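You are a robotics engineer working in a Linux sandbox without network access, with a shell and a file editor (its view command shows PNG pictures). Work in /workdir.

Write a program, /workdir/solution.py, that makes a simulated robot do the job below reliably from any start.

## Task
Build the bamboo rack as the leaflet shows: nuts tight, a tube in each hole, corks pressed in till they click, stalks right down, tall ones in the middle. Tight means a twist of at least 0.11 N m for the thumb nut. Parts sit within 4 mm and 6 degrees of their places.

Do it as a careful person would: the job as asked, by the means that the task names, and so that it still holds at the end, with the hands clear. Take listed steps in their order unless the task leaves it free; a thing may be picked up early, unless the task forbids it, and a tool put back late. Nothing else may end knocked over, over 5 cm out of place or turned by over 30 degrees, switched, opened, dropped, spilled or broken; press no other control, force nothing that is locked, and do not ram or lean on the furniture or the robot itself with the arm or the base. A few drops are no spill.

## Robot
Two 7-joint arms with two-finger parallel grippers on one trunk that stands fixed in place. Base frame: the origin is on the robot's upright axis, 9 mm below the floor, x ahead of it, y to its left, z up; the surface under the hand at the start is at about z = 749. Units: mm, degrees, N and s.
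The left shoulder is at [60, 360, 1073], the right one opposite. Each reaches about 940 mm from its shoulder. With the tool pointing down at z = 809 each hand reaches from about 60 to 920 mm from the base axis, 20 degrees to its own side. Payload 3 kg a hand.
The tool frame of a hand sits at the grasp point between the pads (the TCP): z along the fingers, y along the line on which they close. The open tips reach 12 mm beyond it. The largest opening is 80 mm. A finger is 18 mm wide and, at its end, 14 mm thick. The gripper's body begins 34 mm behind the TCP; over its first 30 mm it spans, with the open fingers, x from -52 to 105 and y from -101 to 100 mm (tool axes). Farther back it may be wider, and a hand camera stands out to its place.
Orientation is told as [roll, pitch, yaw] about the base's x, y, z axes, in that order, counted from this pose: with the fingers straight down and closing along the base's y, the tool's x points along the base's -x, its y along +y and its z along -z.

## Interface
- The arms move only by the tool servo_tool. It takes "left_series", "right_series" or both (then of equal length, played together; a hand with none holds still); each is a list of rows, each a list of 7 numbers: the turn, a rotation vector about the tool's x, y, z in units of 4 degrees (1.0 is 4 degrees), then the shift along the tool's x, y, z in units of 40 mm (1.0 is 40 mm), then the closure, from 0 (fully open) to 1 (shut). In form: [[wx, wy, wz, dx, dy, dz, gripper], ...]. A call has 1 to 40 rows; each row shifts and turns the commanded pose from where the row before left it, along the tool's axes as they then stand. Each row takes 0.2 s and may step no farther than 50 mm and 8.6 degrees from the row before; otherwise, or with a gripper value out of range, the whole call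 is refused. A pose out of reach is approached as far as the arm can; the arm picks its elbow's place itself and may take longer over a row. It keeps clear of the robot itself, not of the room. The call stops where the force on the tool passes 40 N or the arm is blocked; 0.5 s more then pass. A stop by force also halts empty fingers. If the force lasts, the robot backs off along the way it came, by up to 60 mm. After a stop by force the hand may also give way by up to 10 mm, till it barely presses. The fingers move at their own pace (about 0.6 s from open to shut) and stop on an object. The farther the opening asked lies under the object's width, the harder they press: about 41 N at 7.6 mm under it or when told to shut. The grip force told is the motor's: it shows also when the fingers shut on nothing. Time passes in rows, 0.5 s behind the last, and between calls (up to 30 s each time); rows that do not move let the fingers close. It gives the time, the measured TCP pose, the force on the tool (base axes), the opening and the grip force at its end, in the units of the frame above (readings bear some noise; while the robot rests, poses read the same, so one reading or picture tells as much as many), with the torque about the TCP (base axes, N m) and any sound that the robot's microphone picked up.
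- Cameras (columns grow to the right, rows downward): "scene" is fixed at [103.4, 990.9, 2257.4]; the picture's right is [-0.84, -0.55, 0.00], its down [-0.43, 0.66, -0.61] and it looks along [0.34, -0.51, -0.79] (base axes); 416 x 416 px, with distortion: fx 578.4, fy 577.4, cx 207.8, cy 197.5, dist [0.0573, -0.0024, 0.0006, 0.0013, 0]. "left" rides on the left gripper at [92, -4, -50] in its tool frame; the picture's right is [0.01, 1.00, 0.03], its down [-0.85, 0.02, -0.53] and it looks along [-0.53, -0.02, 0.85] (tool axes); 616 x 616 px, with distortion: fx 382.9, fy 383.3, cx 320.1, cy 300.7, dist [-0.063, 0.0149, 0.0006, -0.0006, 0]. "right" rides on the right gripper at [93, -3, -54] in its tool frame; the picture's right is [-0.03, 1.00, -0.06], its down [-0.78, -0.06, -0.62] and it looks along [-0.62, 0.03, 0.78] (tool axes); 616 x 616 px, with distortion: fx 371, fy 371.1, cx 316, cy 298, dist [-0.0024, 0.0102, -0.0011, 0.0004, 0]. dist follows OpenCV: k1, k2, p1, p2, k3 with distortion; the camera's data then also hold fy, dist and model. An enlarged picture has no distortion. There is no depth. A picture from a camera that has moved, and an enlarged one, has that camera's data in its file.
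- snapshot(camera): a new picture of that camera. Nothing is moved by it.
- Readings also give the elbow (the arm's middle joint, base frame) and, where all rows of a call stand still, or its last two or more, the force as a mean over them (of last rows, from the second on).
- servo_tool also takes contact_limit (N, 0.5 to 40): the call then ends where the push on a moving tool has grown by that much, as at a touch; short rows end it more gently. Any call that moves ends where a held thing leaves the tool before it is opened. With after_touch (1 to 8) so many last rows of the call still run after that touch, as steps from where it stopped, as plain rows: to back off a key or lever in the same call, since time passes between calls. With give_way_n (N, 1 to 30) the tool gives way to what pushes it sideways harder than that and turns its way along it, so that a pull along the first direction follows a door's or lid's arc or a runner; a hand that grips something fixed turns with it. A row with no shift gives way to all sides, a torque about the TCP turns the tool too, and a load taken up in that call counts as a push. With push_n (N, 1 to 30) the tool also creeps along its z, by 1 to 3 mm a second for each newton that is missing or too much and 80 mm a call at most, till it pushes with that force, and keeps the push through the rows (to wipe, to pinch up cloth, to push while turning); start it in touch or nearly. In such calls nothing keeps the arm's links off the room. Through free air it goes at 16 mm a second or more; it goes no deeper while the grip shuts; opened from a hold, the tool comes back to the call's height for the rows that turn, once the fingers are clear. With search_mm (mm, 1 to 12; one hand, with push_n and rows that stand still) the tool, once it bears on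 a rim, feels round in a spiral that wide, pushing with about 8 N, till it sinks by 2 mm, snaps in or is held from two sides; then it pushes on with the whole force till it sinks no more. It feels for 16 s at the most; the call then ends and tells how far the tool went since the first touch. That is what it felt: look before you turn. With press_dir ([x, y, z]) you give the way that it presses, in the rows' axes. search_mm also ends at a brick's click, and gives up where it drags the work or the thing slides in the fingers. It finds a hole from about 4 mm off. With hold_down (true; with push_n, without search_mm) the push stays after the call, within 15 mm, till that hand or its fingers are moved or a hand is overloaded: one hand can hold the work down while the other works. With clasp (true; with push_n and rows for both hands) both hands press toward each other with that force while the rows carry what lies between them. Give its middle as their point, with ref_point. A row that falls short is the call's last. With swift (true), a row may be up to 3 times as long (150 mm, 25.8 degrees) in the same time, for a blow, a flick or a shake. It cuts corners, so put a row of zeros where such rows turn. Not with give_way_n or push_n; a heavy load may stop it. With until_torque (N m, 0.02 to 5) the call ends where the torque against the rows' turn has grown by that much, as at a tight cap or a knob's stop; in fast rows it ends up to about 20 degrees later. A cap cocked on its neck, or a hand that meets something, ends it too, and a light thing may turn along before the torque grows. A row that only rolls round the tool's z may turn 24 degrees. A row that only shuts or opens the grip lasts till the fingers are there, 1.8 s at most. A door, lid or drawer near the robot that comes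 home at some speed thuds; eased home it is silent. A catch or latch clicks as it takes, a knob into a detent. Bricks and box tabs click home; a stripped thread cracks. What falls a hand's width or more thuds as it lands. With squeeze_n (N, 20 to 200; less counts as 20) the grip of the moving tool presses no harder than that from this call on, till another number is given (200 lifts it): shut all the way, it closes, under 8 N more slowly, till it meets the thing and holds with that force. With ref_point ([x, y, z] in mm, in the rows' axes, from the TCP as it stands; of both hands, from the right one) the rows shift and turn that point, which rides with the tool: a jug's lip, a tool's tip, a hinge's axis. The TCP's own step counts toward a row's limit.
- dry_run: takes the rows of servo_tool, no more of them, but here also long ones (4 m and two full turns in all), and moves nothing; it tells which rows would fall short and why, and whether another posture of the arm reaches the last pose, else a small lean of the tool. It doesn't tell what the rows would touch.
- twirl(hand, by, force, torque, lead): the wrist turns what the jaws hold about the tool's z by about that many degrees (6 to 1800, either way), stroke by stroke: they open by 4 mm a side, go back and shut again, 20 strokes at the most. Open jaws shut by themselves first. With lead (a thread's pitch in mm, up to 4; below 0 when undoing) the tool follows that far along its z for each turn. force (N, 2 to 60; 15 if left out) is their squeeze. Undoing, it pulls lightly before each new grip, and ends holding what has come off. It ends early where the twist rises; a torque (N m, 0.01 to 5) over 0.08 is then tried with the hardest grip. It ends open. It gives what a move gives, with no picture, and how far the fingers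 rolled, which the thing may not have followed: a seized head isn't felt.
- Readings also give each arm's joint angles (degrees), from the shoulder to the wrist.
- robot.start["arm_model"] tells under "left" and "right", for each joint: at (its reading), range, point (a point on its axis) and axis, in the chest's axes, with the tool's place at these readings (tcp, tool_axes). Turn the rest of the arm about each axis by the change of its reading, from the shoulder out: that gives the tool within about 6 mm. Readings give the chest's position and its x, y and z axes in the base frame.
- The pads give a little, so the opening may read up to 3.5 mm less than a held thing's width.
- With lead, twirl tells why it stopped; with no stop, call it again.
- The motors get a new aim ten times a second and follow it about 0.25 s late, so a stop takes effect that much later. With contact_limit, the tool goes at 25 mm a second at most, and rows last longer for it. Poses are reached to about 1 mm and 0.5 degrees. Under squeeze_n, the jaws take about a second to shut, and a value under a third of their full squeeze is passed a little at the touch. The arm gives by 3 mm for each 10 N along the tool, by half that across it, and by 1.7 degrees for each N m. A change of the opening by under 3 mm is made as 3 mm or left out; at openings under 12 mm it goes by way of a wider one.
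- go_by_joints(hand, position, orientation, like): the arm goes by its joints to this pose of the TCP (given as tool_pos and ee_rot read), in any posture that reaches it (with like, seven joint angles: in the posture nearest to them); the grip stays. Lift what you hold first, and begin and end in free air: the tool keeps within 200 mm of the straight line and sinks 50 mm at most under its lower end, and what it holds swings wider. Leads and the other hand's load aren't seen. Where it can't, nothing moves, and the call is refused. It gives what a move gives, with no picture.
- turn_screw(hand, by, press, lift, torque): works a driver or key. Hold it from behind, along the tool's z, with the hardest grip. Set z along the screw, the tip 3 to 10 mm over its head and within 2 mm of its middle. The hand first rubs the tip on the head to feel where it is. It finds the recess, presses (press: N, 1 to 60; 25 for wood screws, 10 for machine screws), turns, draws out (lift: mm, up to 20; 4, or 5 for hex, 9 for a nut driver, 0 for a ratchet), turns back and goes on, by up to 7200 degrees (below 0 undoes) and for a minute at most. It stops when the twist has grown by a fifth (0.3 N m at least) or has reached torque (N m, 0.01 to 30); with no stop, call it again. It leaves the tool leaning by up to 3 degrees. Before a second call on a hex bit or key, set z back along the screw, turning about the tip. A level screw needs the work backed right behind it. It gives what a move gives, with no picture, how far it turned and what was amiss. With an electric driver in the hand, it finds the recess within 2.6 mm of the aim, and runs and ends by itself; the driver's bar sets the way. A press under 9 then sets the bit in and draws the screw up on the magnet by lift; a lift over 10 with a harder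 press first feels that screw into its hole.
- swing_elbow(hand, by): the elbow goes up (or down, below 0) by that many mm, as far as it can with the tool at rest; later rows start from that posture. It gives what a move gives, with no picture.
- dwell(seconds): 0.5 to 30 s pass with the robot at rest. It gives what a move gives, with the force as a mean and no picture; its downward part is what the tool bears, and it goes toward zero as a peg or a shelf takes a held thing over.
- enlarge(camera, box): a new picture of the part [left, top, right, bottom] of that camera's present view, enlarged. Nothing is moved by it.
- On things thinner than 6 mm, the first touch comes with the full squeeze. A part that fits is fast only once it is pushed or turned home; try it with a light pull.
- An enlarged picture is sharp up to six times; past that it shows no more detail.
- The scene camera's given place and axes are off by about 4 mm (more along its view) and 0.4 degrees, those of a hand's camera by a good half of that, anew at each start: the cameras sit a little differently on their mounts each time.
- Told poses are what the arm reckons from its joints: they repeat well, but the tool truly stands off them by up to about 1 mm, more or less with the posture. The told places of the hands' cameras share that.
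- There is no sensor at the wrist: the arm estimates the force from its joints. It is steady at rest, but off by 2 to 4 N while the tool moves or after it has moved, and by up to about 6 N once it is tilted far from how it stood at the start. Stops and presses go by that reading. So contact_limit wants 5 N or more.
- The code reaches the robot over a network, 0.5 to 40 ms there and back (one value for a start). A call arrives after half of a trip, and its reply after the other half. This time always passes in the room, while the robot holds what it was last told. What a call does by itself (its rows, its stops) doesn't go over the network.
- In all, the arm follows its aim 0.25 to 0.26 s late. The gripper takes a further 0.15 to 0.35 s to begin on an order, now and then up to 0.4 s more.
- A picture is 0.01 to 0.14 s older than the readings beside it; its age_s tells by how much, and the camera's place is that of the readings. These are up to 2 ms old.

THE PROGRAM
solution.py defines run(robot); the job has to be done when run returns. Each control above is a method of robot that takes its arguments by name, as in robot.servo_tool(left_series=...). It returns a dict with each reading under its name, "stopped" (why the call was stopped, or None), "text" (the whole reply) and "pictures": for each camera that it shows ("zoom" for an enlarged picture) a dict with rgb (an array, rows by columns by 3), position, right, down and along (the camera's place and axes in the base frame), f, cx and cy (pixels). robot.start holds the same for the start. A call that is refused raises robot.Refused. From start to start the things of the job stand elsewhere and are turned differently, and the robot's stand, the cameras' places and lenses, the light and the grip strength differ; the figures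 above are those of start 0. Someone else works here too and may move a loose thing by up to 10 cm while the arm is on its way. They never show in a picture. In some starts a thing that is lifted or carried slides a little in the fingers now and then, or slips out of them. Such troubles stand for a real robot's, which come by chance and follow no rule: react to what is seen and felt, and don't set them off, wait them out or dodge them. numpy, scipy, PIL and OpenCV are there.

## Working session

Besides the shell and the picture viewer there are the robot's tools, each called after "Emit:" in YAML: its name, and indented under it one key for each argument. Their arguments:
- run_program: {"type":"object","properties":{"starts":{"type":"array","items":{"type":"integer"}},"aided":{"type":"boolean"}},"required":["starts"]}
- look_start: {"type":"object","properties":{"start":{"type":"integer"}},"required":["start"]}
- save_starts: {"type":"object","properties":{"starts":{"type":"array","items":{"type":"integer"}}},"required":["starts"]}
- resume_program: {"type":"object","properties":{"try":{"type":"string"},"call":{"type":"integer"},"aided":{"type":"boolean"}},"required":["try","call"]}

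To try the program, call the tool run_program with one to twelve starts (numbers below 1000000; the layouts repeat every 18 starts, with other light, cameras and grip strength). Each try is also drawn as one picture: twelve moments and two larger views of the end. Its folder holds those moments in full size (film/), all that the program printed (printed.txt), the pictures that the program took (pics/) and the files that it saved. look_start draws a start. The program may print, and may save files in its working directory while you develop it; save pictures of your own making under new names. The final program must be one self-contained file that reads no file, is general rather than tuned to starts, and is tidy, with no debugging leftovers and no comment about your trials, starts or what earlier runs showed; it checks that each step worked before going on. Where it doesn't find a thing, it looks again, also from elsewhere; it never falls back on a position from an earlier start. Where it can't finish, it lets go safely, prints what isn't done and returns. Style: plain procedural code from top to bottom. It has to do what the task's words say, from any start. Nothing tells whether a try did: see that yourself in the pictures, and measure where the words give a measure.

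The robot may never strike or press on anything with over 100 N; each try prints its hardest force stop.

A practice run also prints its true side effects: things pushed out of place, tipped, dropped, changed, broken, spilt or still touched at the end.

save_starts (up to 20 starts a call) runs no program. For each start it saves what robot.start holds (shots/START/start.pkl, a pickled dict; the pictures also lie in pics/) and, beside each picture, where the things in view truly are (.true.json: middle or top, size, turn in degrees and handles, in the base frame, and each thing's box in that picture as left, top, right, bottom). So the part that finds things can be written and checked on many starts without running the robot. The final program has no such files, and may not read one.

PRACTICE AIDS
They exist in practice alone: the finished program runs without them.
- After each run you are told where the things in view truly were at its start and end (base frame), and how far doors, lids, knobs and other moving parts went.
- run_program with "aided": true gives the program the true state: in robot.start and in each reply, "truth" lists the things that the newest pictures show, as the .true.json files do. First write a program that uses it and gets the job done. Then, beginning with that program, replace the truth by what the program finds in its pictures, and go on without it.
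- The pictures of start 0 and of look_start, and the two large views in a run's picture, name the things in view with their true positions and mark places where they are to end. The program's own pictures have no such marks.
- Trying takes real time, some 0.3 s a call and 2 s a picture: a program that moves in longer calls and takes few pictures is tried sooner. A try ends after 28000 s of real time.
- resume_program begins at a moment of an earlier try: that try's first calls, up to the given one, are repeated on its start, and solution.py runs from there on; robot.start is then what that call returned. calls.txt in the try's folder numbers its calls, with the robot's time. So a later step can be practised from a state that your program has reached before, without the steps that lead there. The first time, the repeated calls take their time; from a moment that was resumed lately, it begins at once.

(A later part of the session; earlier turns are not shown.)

View /workdir/view/sheet0.png

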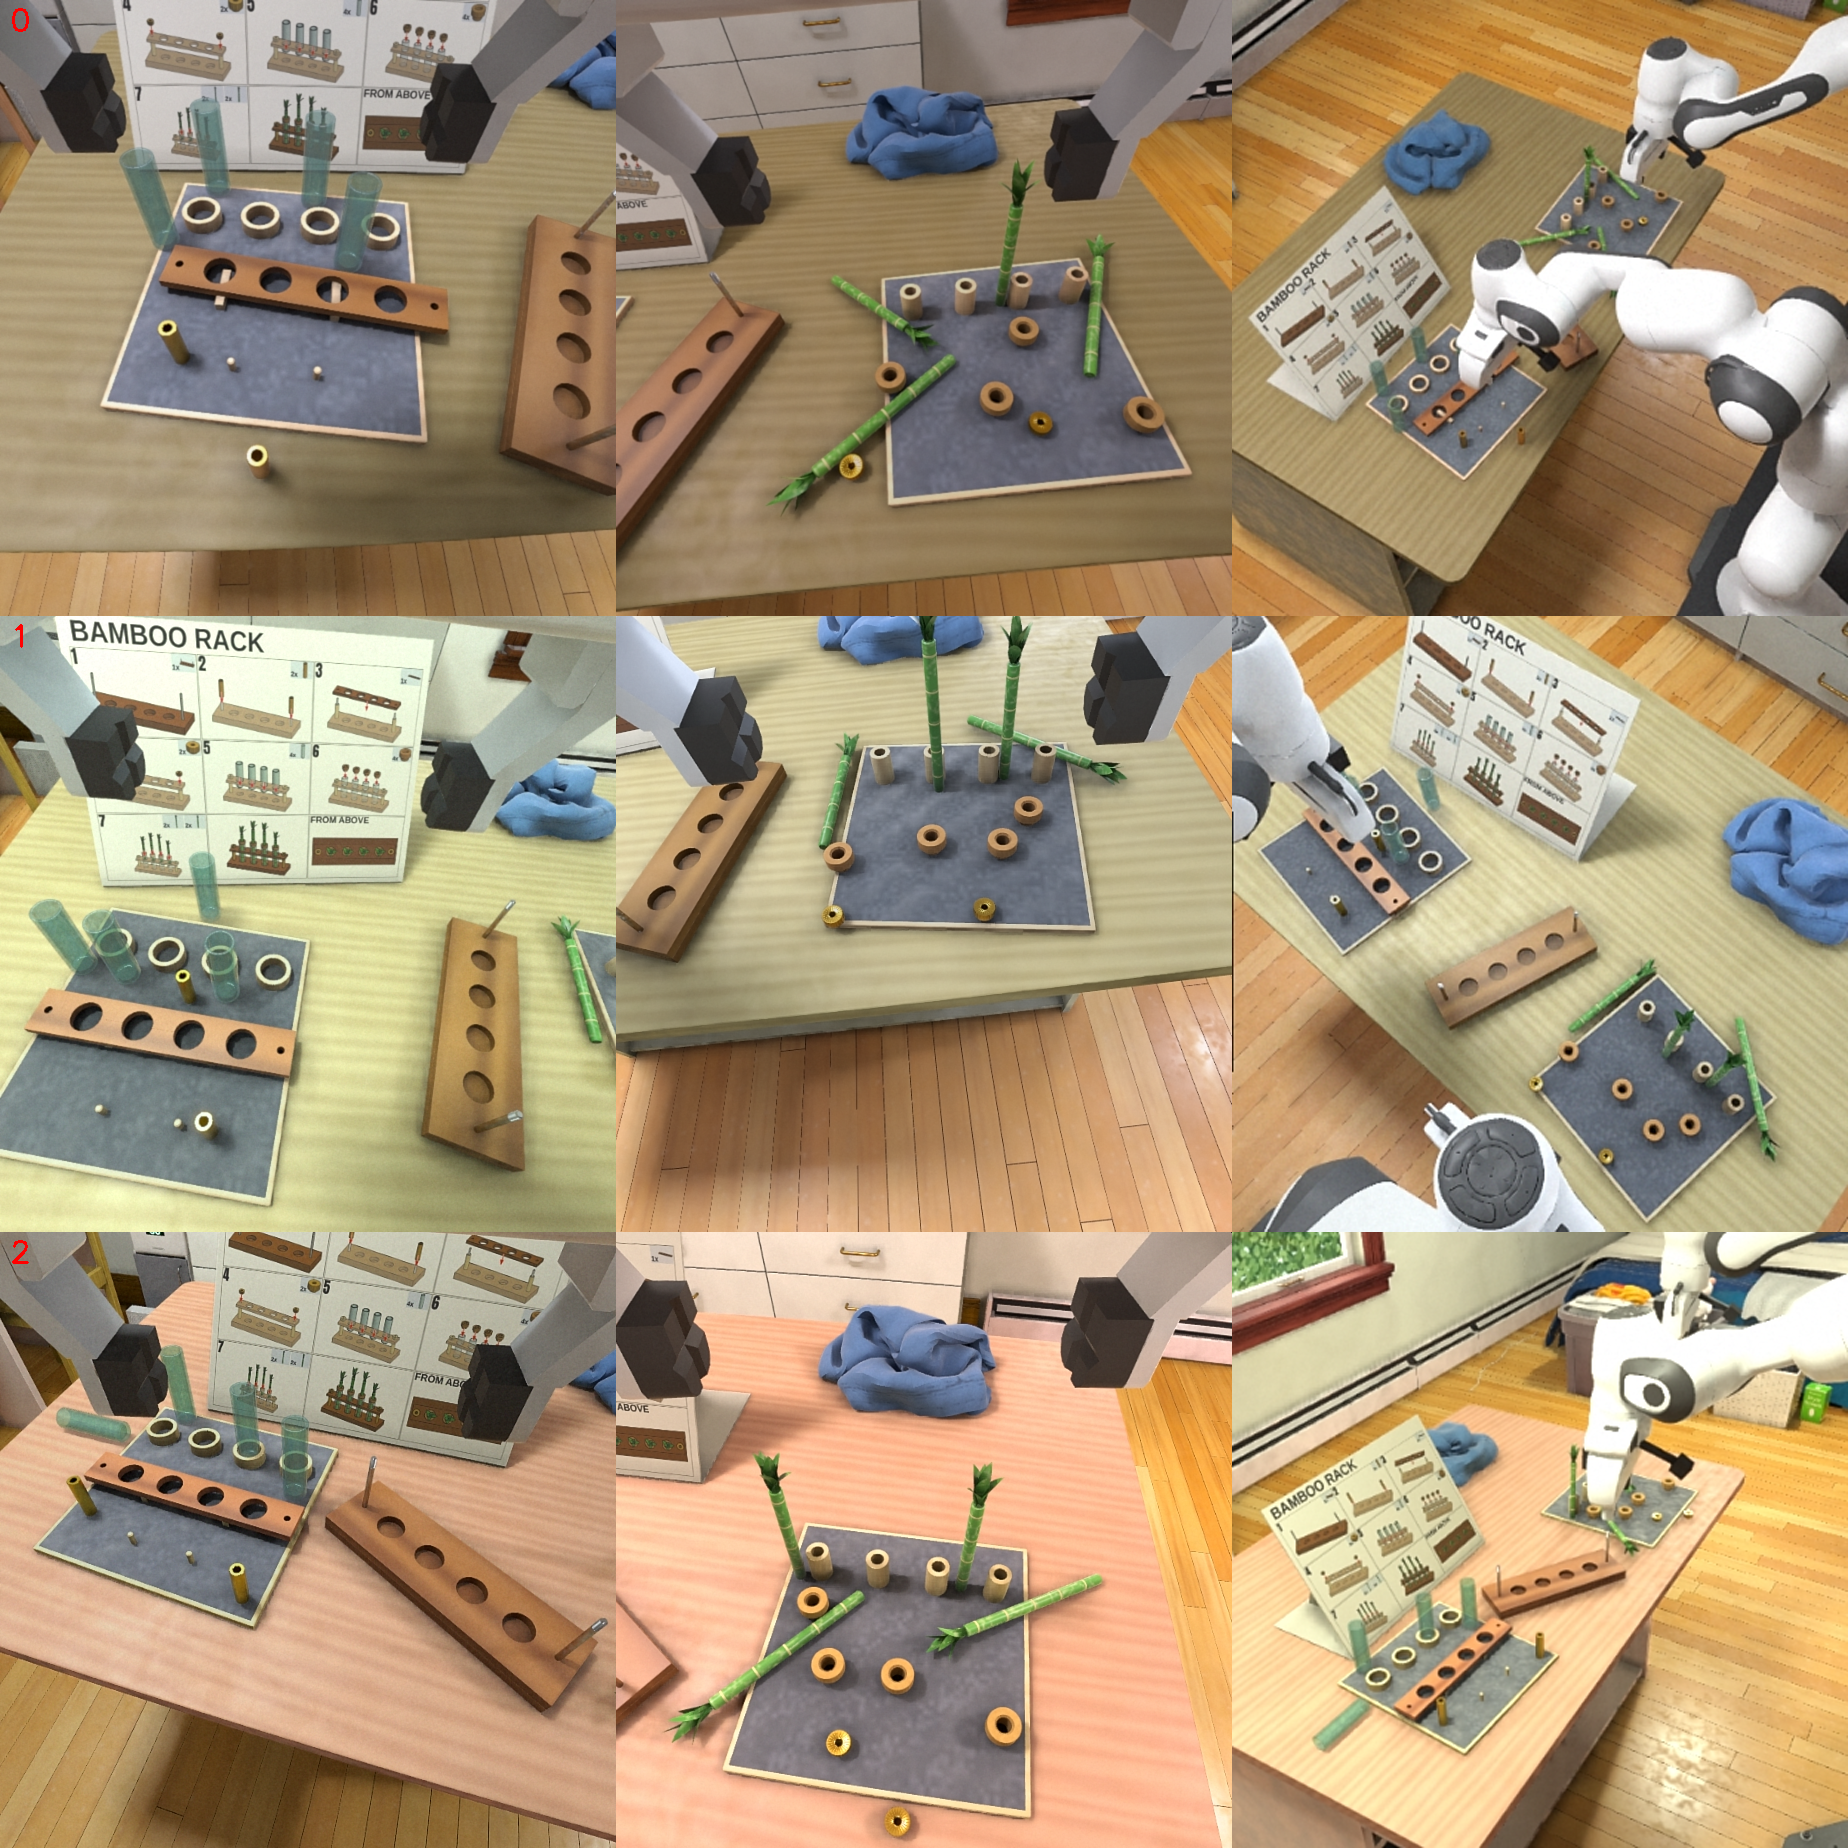

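```bash
cd /workdir; cat > dev/sheet.py <<'E'
import pickle,cv2,numpy as np
cells=[]
for s in range(3,19):
    d=pickle.load(open(f'shots/{s%18}/start.pkl','rb'))
    P=d['pictures']
    ims=[P['left']['rgb'][::-1,::-1],P['right']['rgb'][::-1,::-1]]
    ims=[cv2.resize(np.ascontiguousarray(i),(490,490),interpolation=cv2.INTER_AREA) for i in ims]
    r=np.hstack(ims).copy()
    cv2.putText(r,str(s),(10,30),0,1,(255,0,0),2)
    cells.append(r)
for g in range(2):
    c=cells[g*8:g*8+8]
    cv2.imwrite(f'view/sheet{g}.png',np.vstack([np.hstack(c[i:i+2]) for i in range(0,8,2)])[...,::-1])
E
python3 dev/sheet.py
python3 - <<'E'
import json
for s in range(18):
    T=json.load(open(f'/workdir/shots/{s}/pics/000_scene.true.json'))['things']
    print('start',s,len(T))
    by={}
    for t in T: by.setdefault(t['name'],[]).append(t)
    for n,l in by.items():
        print('  ',n[:5],[int(x) for x in l[0]['size']],' '.join('(%d,%d,%d y%d t%d)'%(*t['centre'],t['yaw'],t['tilt']) if t['tilt'] or n in('rack base','tube rail') else '(%d,%d)'%tuple(t['centre'][:2]) for t in l))
E
```

```text
start 0 16
   rack  [267, 84, 92] (686,72,795 y-23 t0)
   brass [14, 14, 49] (567,346) (654,416)
   tube  [255, 43, 9] (719,314,771 y80 t0)
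   glass [28, 28, 99] (783,453) (862,408) (846,302) (759,270)
   short [34, 34, 180] (793,-134,764 y-43 t84) (796,-275)
   tall  [34, 34, 213] (653,-131,764 y40 t89) (792,-384,764 y69 t90)
   thumb [21, 21, 13] (618,-114) (645,-285)
   cork [30, 30, 21] (698,-149) (669,-249)
start 1 16
   rack  [266, 84, 92] (726,21,794 y-17 t0)
   brass [14, 14, 49] (731,337) (606,292)
   tube  [254, 43, 9] (687,350,770 y-96 t0)
   glass [28, 28, 99] (761,460) (753,410) (852,338) (741,298)
   short [34, 34, 179] (801,-130,760 y81 t86) (792,-325)
   tall  [34, 34, 213] (781,-248) (832,-376,763 y-41 t89)
   thumb [21, 21, 13] (616,-136) (609,-279)
   cork [30, 30, 21] (683,-139) (695,-235)
start 2 16
   rack  [267, 84, 92] (732,-4,789 y-134 t0)
   brass [14, 14, 49] (693,196) (786,385)
   tube  [255, 44, 9] (812,274,765 y-105 t0)
   glass [28, 28, 99] (931,437,756 y166 t90) (960,319) (890,221) (837,159)
   short [34, 34, 180] (768,-240) (745,-408)
   tall  [34, 34, 214] (672,-221,757 y39 t89) (711,-463,758 y-161 t85)
   thumb [21, 21, 13] (594,-285) (534,-331)
   cork [30, 30, 21] (727,-257) (661,-274)
start 3 16
   rack  [252, 79, 87] (650,34,791 y57 t0)
   brass [13, 13, 47] (864,223) (816,333)
   tube  [240, 41, 8] (685,382,769 y91 t0)
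   glass [26, 26, 93] (754,498) (831,425) (818,369) (779,233)
   short [32, 32, 170] (783,-115) (780,-200)
   tall  [32, 32, 201] (818,-241) (819,-361,763 y-104 t85)
   thumb [20, 20, 12] (584,-123) (610,-237)
   cork [28, 28, 20] (663,-140) (711,-176)
start 4 16
   rack  [255, 80, 88] (701,97,776 y151 t0)
   brass [13, 13, 47] (570,253) (736,347)
   tube  [243, 42, 8] (701,414,753 y84 t0)
   glass [26, 26, 94] (791,575,745 y1 t90) (860,429) (783,370) (817,206,745 y0 t90)
   short [32, 32, 172] (826,-69,746 y119 t89) (748,-186,750 y65 t87)
   tall  [32, 32, 204] (786,-143,750 y-123 t87) (843,-298,746 y-30 t89)
   thumb [20, 20, 12] (580,-77) (627,-209)
   cork [28, 28, 20] (656,-72) (703,-183)
start 5 16
   rack  [251, 79, 87] (743,208,781 y-62 t0)
   brass [13, 13, 47] (708,503) (540,405)
   tube  [240, 41, 8] (650,494,759 y-92 t0)
   glass [26, 26, 93] (859,592,750 y87 t90) (735,519) (819,537) (831,475)
   short [32, 32, 169] (846,-55,752 y-151 t89) (811,-195)
   tall  [32, 32, 201] (831,-127) (828,-243)
   thumb [20, 20, 12] (685,-35) (675,-181)
   cork [28, 28, 20] (775,-50) (772,-102)
start 6 16
   rack  [269, 85, 93] (717,-61,778 y21 t0)
   brass [14, 14, 50] (600,94) (586,225)
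   tube  [257, 44, 9] (701,250,754 y-96 t0)
   glass [28, 28, 100] (868,381) (794,271) (832,210) (877,99)
   short [34, 34, 181] (791,-225,746 y160 t89) (809,-313)
   tall  [34, 34, 215] (772,-367) (832,-501,742 y94 t87)
   thumb [21, 21, 13] (623,-277) (593,-348)
   cork [30, 30, 21] (739,-227) (688,-312)
start 7 16
   rack  [270, 85, 93] (630,61,789 y83 t0)
   brass [14, 14, 50] (783,239) (602,253)
   tube  [258, 44, 9] (610,360,765 y-70 t0)
   glass [28, 28, 100] (750,522) (698,431) (763,398) (776,304)
   short [34, 34, 182] (803,-217) (843,-248)
   tall  [34, 34, 216] (825,-164) (920,-343,754 y156 t87)
   thumb [21, 21, 13] (602,-159,752 y-88 t90) (644,-314)
   cork [30, 30, 21] (687,-140) (756,-192)
start 8 16
   rack  [261, 82, 90] (717,173,780 y-156 t0)
   brass [14, 14, 48] (570,407) (541,345)
   tube  [250, 43, 9] (673,438,756 y-80 t0)
   glass [27, 27, 97] (779,564) (717,476) (813,446) (831,362)
   short [33, 33, 176] (797,-37,750 y-52 t83) (817,-234)
   tall  [33, 33, 209] (780,-162,753 y-87 t87) (811,-188)
   thumb [20, 20, 13] (600,-99) (660,-254)
   cork [29, 29, 20] (705,-26) (731,-122)
start 9 16
   rack  [261, 82, 90] (713,-29,794 y161 t0)
   brass [14, 14, 48] (856,253) (647,355)
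   tube  [249, 42, 9] (734,328,771 y-89 t0)
   glass [27, 27, 97] (859,430) (855,348) (793,322) (867,216)
   short [33, 33, 176] (781,-250) (803,-344)
   tall  [33, 33, 209] (755,-288,768 y-162 t87) (820,-429,764 y82 t90)
   thumb [20, 20, 13] (623,-316) (565,-376)
   cork [29, 29, 20] (659,-249) (649,-354)
start 10 16
   rack  [250, 79, 86] (703,-41,783 y-140 t0)
   brass [13, 13, 46] (605,370) (872,124)
   tube  [239, 41, 8] (712,238,761 y-103 t0)
   glass [26, 26, 93] (855,357) (885,272) (787,190) (796,104)
   short [32, 32, 169] (737,-274) (745,-351)
   tall  [32, 32, 200] (739,-409) (721,-494,754 y-56 t89)
   thumb [19, 19, 12] (550,-222) (585,-357)
   cork [28, 28, 19] (676,-285) (633,-354)
start 11 16
   rack  [266, 84, 92] (770,41,785 y33 t0)
   brass [14, 14, 49] (589,306) (819,256)
   tube  [254, 43, 9] (725,304,761 y104 t0)
   glass [28, 28, 99] (821,438) (855,353) (886,290) (894,228)
   short [34, 34, 179] (835,-145,755 y-55 t85) (868,-287)
   tall  [34, 34, 213] (848,-234) (864,-400,754 y26 t89)
   thumb [21, 21, 13] (684,-180) (672,-258)
   cork [30, 30, 21] (728,-133) (710,-271)
start 12 16
   rack  [270, 85, 93] (698,-84,779 y14 t0)
   brass [14, 14, 50] (861,158) (832,301)
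   tube  [258, 44, 9] (700,252,755 y89 t0)
   glass [28, 28, 100] (776,369) (814,237) (774,210) (774,113)
   short [34, 34, 182] (795,-214) (799,-341)
   tall  [34, 34, 216] (812,-260) (866,-435,748 y-24 t89)
   thumb [21, 21, 13] (616,-291) (634,-405)
   cork [30, 30, 21] (705,-241) (699,-314)
start 13 16
   rack  [257, 81, 88] (754,-42,778 y-58 t0)
   brass [13, 13, 48] (695,401) (639,384)
   tube  [245, 42, 9] (729,305,755 y-100 t0)
   glass [27, 27, 95] (877,384) (818,320) (808,262) (761,184)
   short [32, 32, 173] (777,-206,748 y-103 t89) (751,-405,749 y-1 t89)
   tall  [32, 32, 205] (821,-314,749 y-129 t85) (800,-465,747 y129 t88)
   thumb [20, 20, 12] (594,-244) (598,-348)
   cork [29, 29, 20] (654,-295) (716,-320)
start 14 16
   rack  [258, 81, 89] (665,19,782 y145 t0)
   brass [13, 13, 48] (821,210) (604,170)
   tube  [246, 42, 9] (661,290,759 y-88 t0)
   glass [27, 27, 95] (800,456) (789,341) (748,264) (751,204)
   short [32, 32, 174] (815,-181) (834,-273)
   tall  [32, 32, 206] (860,-230,756 y-172 t87) (891,-367,752 y112 t90)
   thumb [20, 20, 12] (619,-205) (697,-335)
   cork [29, 29, 20] (759,-138) (752,-244)
start 15 16
   rack  [260, 82, 89] (752,315,782 y15 t0)
   brass [13, 13, 48] (496,671) (532,599)
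   tube  [248, 42, 9] (629,578,759 y102 t0)
   glass [27, 27, 96] (663,691) (752,663) (678,585) (801,566)
   short [33, 33, 175] (804,92,752 y127 t89) (852,-52)
   tall  [33, 33, 208] (848,33,849 y-129 t1) (888,-155,752 y4 t89)
   thumb [20, 20, 13] (666,32) (675,-40)
   cork [29, 29, 20] (743,105) (727,-2)
start 16 16
   rack  [263, 83, 91] (684,112,787 y27 t0)
   brass [14, 14, 49] (784,271) (718,560)
   tube  [251, 43, 9] (683,436,763 y-79 t0)
   glass [27, 27, 97] (811,522) (884,388,776 y130 t60) (775,424) (853,302)
   short [33, 33, 177] (766,-66,756 y165 t89) (782,-246)
   tall  [33, 33, 210] (786,-164) (797,-328,754 y114 t88)
   thumb [20, 20, 13] (604,-128) (568,-208)
   cork [29, 29, 20] (641,-82) (742,-225)
start 17 16
   rack  [266, 84, 92] (759,17,790 y16 t0)
   brass [14, 14, 49] (795,460) (769,202)
   tube  [254, 43, 9] (662,331,766 y-107 t0)
   glass [28, 28, 99] (726,463) (840,346) (726,268) (820,203)
   short [34, 34, 179] (798,-136,759 y-167 t89) (863,-308)
   tall  [34, 34, 213] (833,-217) (885,-366,761 y-96 t86)
   thumb [21, 21, 13] (635,-174) (715,-281)
   cork [30, 30, 21] (743,-177) (771,-236)
```

View /workdir/view/sheet0.png

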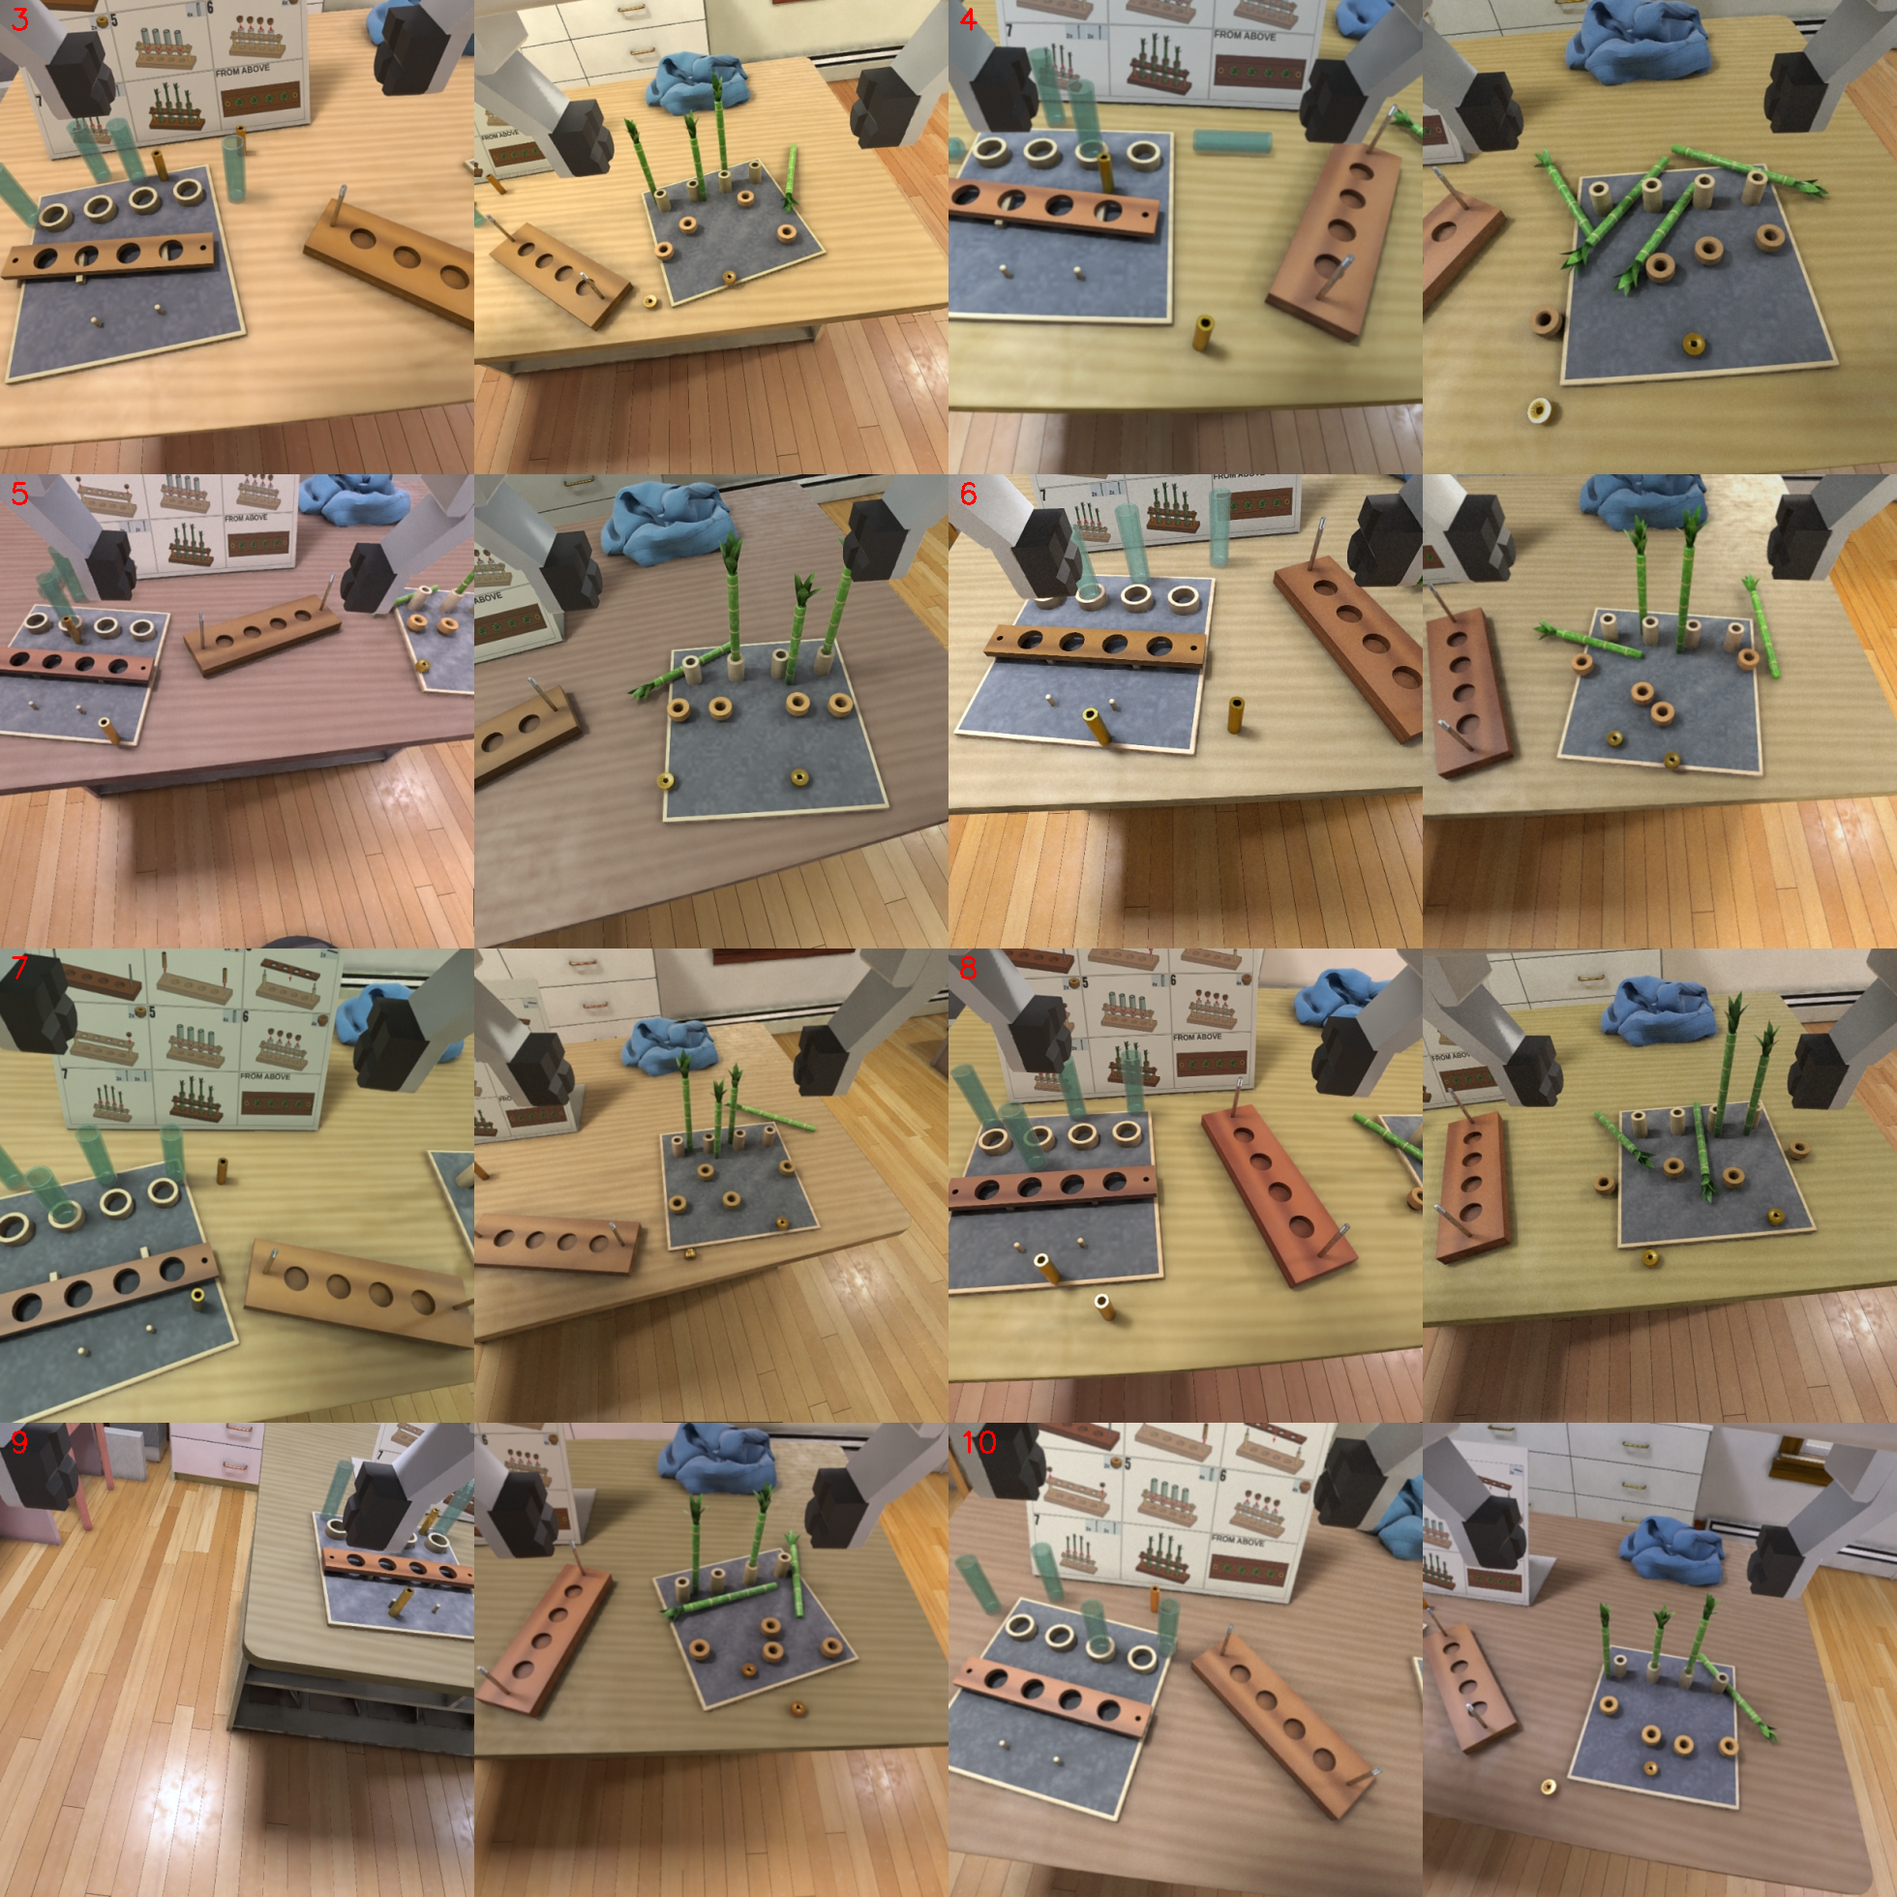

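View /workdir/view/sheet1.png

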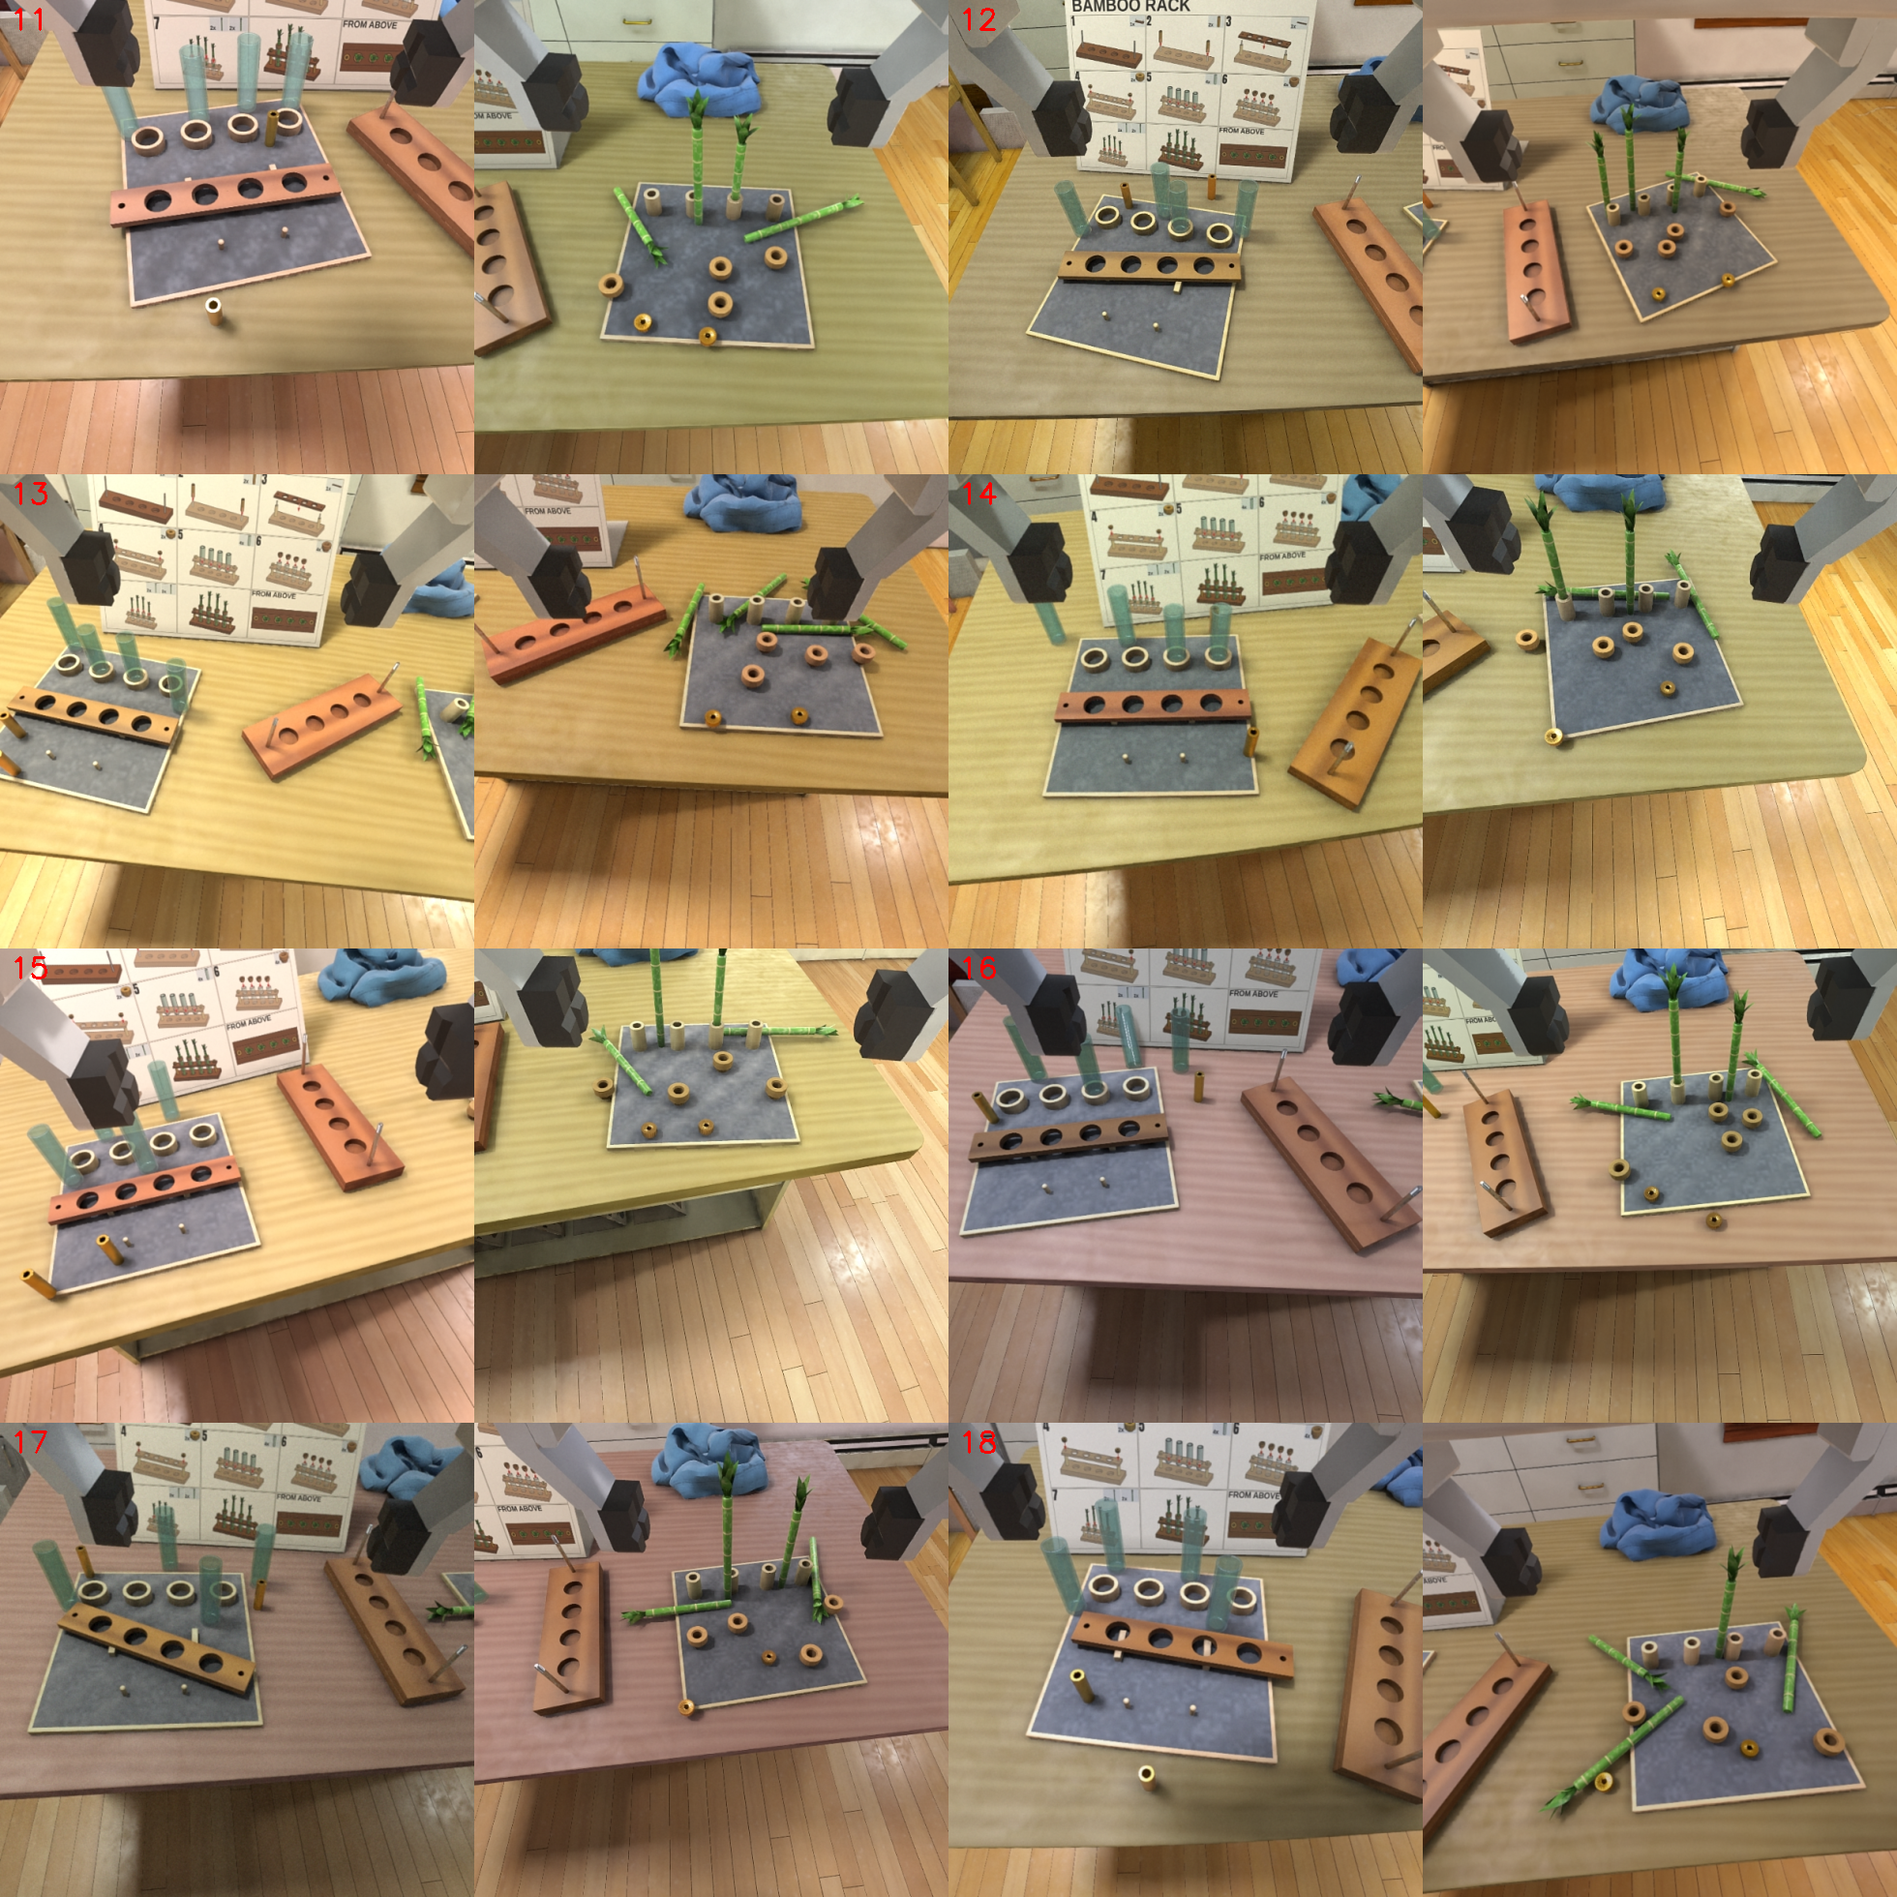

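Emit:
save_starts:
  starts: [18,19,20,21,22,23,24,25,26,27,28,29,30,31,32,33,34,35,36,54]

```text
shots/18: start.pkl, pics/000_scene.true.json, pics/000_right.true.json, pics/000_left.true.json
shots/19: start.pkl, pics/000_scene.true.json, pics/000_right.true.json, pics/000_left.true.json
shots/20: start.pkl, pics/000_scene.true.json, pics/000_right.true.json, pics/000_left.true.json
shots/21: start.pkl, pics/000_scene.true.json, pics/000_right.true.json, pics/000_left.true.json
shots/22: start.pkl, pics/000_scene.true.json, pics/000_right.true.json, pics/000_left.true.json
shots/23: start.pkl, pics/000_scene.true.json, pics/000_right.true.json, pics/000_left.true.json
shots/24: start.pkl, pics/000_scene.true.json, pics/000_right.true.json, pics/000_left.true.json
shots/25: start.pkl, pics/000_scene.true.json, pics/000_right.true.json, pics/000_left.true.json
shots/26: start.pkl, pics/000_scene.true.json, pics/000_right.true.json, pics/000_left.true.json
shots/27: start.pkl, pics/000_scene.true.json, pics/000_right.true.json, pics/000_left.true.json
shots/28: start.pkl, pics/000_scene.true.json, pics/000_right.true.json, pics/000_left.true.json
shots/29: start.pkl, pics/000_scene.true.json, pics/000_right.true.json, pics/000_left.true.json
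shots/30: start.pkl, pics/000_scene.true.json, pics/000_right.true.json, pics/000_left.true.json
shots/31: start.pkl, pics/000_scene.true.json, pics/000_right.true.json, pics/000_left.true.json
shots/32: start.pkl, pics/000_scene.true.json, pics/000_right.true.json, pics/000_left.true.json
shots/33: start.pkl, pics/000_scene.true.json, pics/000_right.true.json, pics/000_left.true.json
shots/34: start.pkl, pics/000_scene.true.json, pics/000_right.true.json, pics/000_left.true.json
shots/35: start.pkl, pics/000_scene.true.json, pics/000_right.true.json, pics/000_left.true.json
shots/36: start.pkl, pics/000_scene.true.json, pics/000_right.true.json, pics/000_left.true.json
shots/54: start.pkl, pics/000_scene.true.json, pics/000_right.true.json, pics/000_left.true.json
```

```bash
cd /workdir; cat > dev/showtruth.py <<'E'
import json,sys
for s in map(int,sys.argv[1:]):
    T=json.load(open(f'/workdir/shots/{s}/pics/000_scene.true.json'))['things']
    print('start',s,len(T))
    by={}
    for t in T: by.setdefault(t['name'],[]).append(t)
    for n,l in by.items():
        print('  ',n[:5],[int(x) for x in l[0]['size']],' '.join('(%d,%d,%d y%d t%d)'%(*t['centre'],t['yaw'],t['tilt']) if t['tilt'] or n in('rack base','tube rail') else '(%d,%d)'%tuple(t['centre'][:2]) for t in l))
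E
python3 dev/showtruth.py 18 36 54 25 34
```

```text
start 18 16
   rack  [267, 84, 92] (686,72,795 y-23 t0)
   brass [14, 14, 49] (567,345) (654,415)
   tube  [255, 43, 9] (719,314,771 y80 t0)
   glass [28, 28, 99] (783,453) (862,408) (846,302) (759,270)
   short [34, 34, 180] (793,-134,764 y-43 t84) (796,-276)
   tall  [34, 34, 213] (653,-131,764 y40 t89) (792,-384,764 y69 t90)
   thumb [21, 21, 13] (618,-114) (645,-285)
   cork [30, 30, 21] (698,-149) (669,-249)
start 36 16
   rack  [267, 84, 92] (686,72,795 y-23 t0)
   brass [14, 14, 49] (567,345) (654,415)
   tube  [255, 43, 9] (719,314,771 y80 t0)
   glass [28, 28, 99] (783,453) (862,408) (846,302) (759,270)
   short [34, 34, 180] (793,-134,764 y-43 t84) (796,-276)
   tall  [34, 34, 213] (653,-131,764 y40 t89) (792,-384,764 y69 t90)
   thumb [21, 21, 13] (618,-114) (645,-285)
   cork [30, 30, 21] (698,-149) (669,-249)
start 54 16
   rack  [267, 84, 92] (686,72,795 y-23 t0)
   brass [14, 14, 49] (567,345) (654,415)
   tube  [255, 43, 9] (719,314,771 y80 t0)
   glass [28, 28, 99] (783,453) (862,408) (846,302) (759,270)
   short [34, 34, 180] (793,-134,764 y-43 t84) (796,-276)
   tall  [34, 34, 213] (653,-131,764 y40 t89) (792,-384,764 y69 t90)
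   thumb [21, 21, 13] (618,-114) (645,-285)
   cork [30, 30, 21] (698,-149) (669,-249)
start 25 16
   rack  [270, 85, 93] (630,61,789 y83 t0)
   brass [14, 14, 50] (783,240) (602,253)
   tube  [258, 44, 9] (610,360,765 y-70 t0)
   glass [28, 28, 100] (750,522) (698,431) (763,398) (776,304)
   short [34, 34, 182] (803,-217) (843,-248)
   tall  [34, 34, 216] (825,-163) (920,-343,754 y156 t87)
   thumb [21, 21, 13] (602,-159,752 y-88 t90) (644,-314)
   cork [30, 30, 21] (687,-140) (756,-191)
start 34 16
   rack  [263, 83, 91] (684,112,787 y27 t0)
   brass [14, 14, 49] (784,271) (718,560)
   tube  [251, 43, 9] (683,436,763 y-79 t0)
   glass [27, 27, 97] (811,522) (884,388,776 y130 t60) (775,424) (853,302)
   short [33, 33, 177] (766,-66,756 y165 t89) (782,-246)
   tall  [33, 33, 210] (786,-164) (797,-328,754 y114 t88)
   thumb [20, 20, 13] (604,-128) (568,-208)
   cork [29, 29, 20] (641,-82) (742,-225)
```

```bash
cd /workdir; cat > dev/basic.py <<'E'
import time, pickle
import numpy as np, cv2
from scipy.spatial.transform import Rotation as Rot
R0=np.diag([-1.,1.,-1.])
S={}
def rpy(r,p,y): return Rot.from_euler('xyz',[r,p,y],degrees=True).as_matrix()@R0
def pose(h):
    r=S['r']; return np.array(r[h+'_tool_pos'],float), rpy(*r[h+'_ee_rot'])
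def upd(r):
    if 'left_tool_pos' in r or 'right_tool_pos' in r: S['r']={**S['r'],**r}
    return r
def init(robot):
    S['robot']=robot; S['r']=dict(robot.start); S['g']={'left':0.,'right':0.}; S['pics']=[]
def rows_to(p0,Ra,p1,Rb,g,step=35,ang=7):
    rv=Rot.from_matrix(Ra.T@Rb).as_rotvec()
    n=int(max(1,np.ceil(np.linalg.norm(p1-p0)/step),np.ceil(np.degrees(np.linalg.norm(rv))/ang)))
    out=[];R=Ra
    for i in range(n):
        out.append([*(np.degrees(rv)/n/4),*(R.T@(p1-p0)/n/40),g]); R=R@Rot.from_rotvec(rv/n).as_matrix()
    return [[float(x) for x in r] for r in out]
def move(h,p,R=None,g=None,step=35,**kw):
    p0,Ra=pose(h)
    if R is None: R=Ra
    if g is not None: S['g'][h]=g
    rows=rows_to(p0,Ra,np.array(p,float),R,S['g'][h],step)
    for i in range(0,len(rows),40):
        r=upd(S['robot'].servo_tool(**{h+'_series':rows[i:i+40]},**kw))
        if r['stopped']: print('STOP',r['stopped']); break
    p1,Rb=pose(h)
    print(h,'to',np.round(p,1),'err',np.round(p1-p,2),np.round(np.degrees(Rot.from_matrix(Rb@R.T).as_rotvec()),2),'F',r[h+'_contact_force'],'w',r[h+'_grip_width'],'t',r['time_s'],list(r['pictures']))
    return r
def snap(c,tag=''):
    t=time.time()
    r=S['robot'].snapshot(camera=c); p=dict(r['pictures'][c]); p['tag']=tag; p['cam']=c
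    if c!='scene': p['tool']=pose(c)
    p['truth']=r.get('truth')
    S['pics'].append(p); print('snap',c,tag,round(time.time()-t,2),r.get('time_s')); return r
def zoom(c,box,tag=''):
    t=time.time()
    r=S['robot'].enlarge(camera=c,box=[int(b) for b in box]); p=dict(r['pictures']['zoom']); p['tag']=tag; p['cam']=c; p['box']=box
    if c!='scene': p['tool']=pose(c)
    p['truth']=r.get('truth')
    S['pics'].append(p); print('zoom',c,tag,round(time.time()-t,2),p['rgb'].shape,r.get('time_s')); return r
def proj(p,X):
    d=np.asarray(X,float)-p['position']; z=d@p['along']; x=d@p['right']/z; y=d@p['down']/z
    k=p.get('dist')
    if k is not None:
        r2=x*x+y*y; m=1+k[0]*r2+k[1]*r2*r2
        x,y=x*m+2*k[2]*x*y+k[3]*(r2+2*x*x), y*m+k[2]*(r2+2*y*y)+2*k[3]*x*y
    return np.stack([p['cx']+p['f']*x,p['cy']+p.get('fy',p['f'])*y],-1)
def save(): pickle.dump(S['pics'],open('pics.pkl','wb'))
E
cat dev/basic.py > solution.py; cat >> solution.py <<'E'
def zat(c,X,half,tag):
    p=[q for q in S['pics'] if q['cam']==c and 'box' not in q][-1]
    u=proj(p,X); return zoom(c,[u[0]-half,u[1]-half,u[0]+half,u[1]+half],tag)
def run(robot):
    init(robot)
    r=move('left',[800,300,1060],rpy(0,-15,0))
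    print(r['text']); print({k:v for k,v in r.items() if k not in('text','pictures','truth')})
    r=snap('left','leaflet'); print(r['text']); print(r.keys())
    r=zoom('left',[130,130,490,490],'leaflet'); print(r['text']); print({k:v for k,v in r['pictures']['zoom'].items() if k!='rgb'})
    move('left',[600,330,1000],rpy(0,0,0))
    move('right',[650,-260,850],rpy(0,0,0))
    snap('right','parts')
    zat('right',[669,-249,767],60,'cork'); zat('right',[645,-285,763],52,'nut')
    move('right',[560,-260,800],rpy(0,-30,0))
    snap('right','parts side')
    zat('right',[669,-249,767],52,'cork'); zat('right',[645,-285,763],52,'nut'); zat('right',[796,-275,790],52,'holders')
    move('right',[560,-260,1000],rpy(0,0,0))
    move('left',[540,120,900],rpy(0,-15,0))
    snap('left','rod')
    zat('left',[581,116,810],130,'rod');zat('left',[581,116,835],52,'rod')
    move('left',[540,340,900],rpy(0,-15,0))
    snap('left','sleeve')
    zat('left',[567,346,780],80,'sleeve'); zat('left',[759,270,806],80,'tube'); zat('left',[719,314,771],150,'rail')
    r=robot.dry_run(left_series=[[0,0,0,-20,0,0,0]]); print(r['text']); print(r.keys())
    r=robot.go_by_joints(hand='left',position=[500,400,1100],orientation=[0,0,0]); print(r['text'])
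    save()
E
```

```text
(no output)
```

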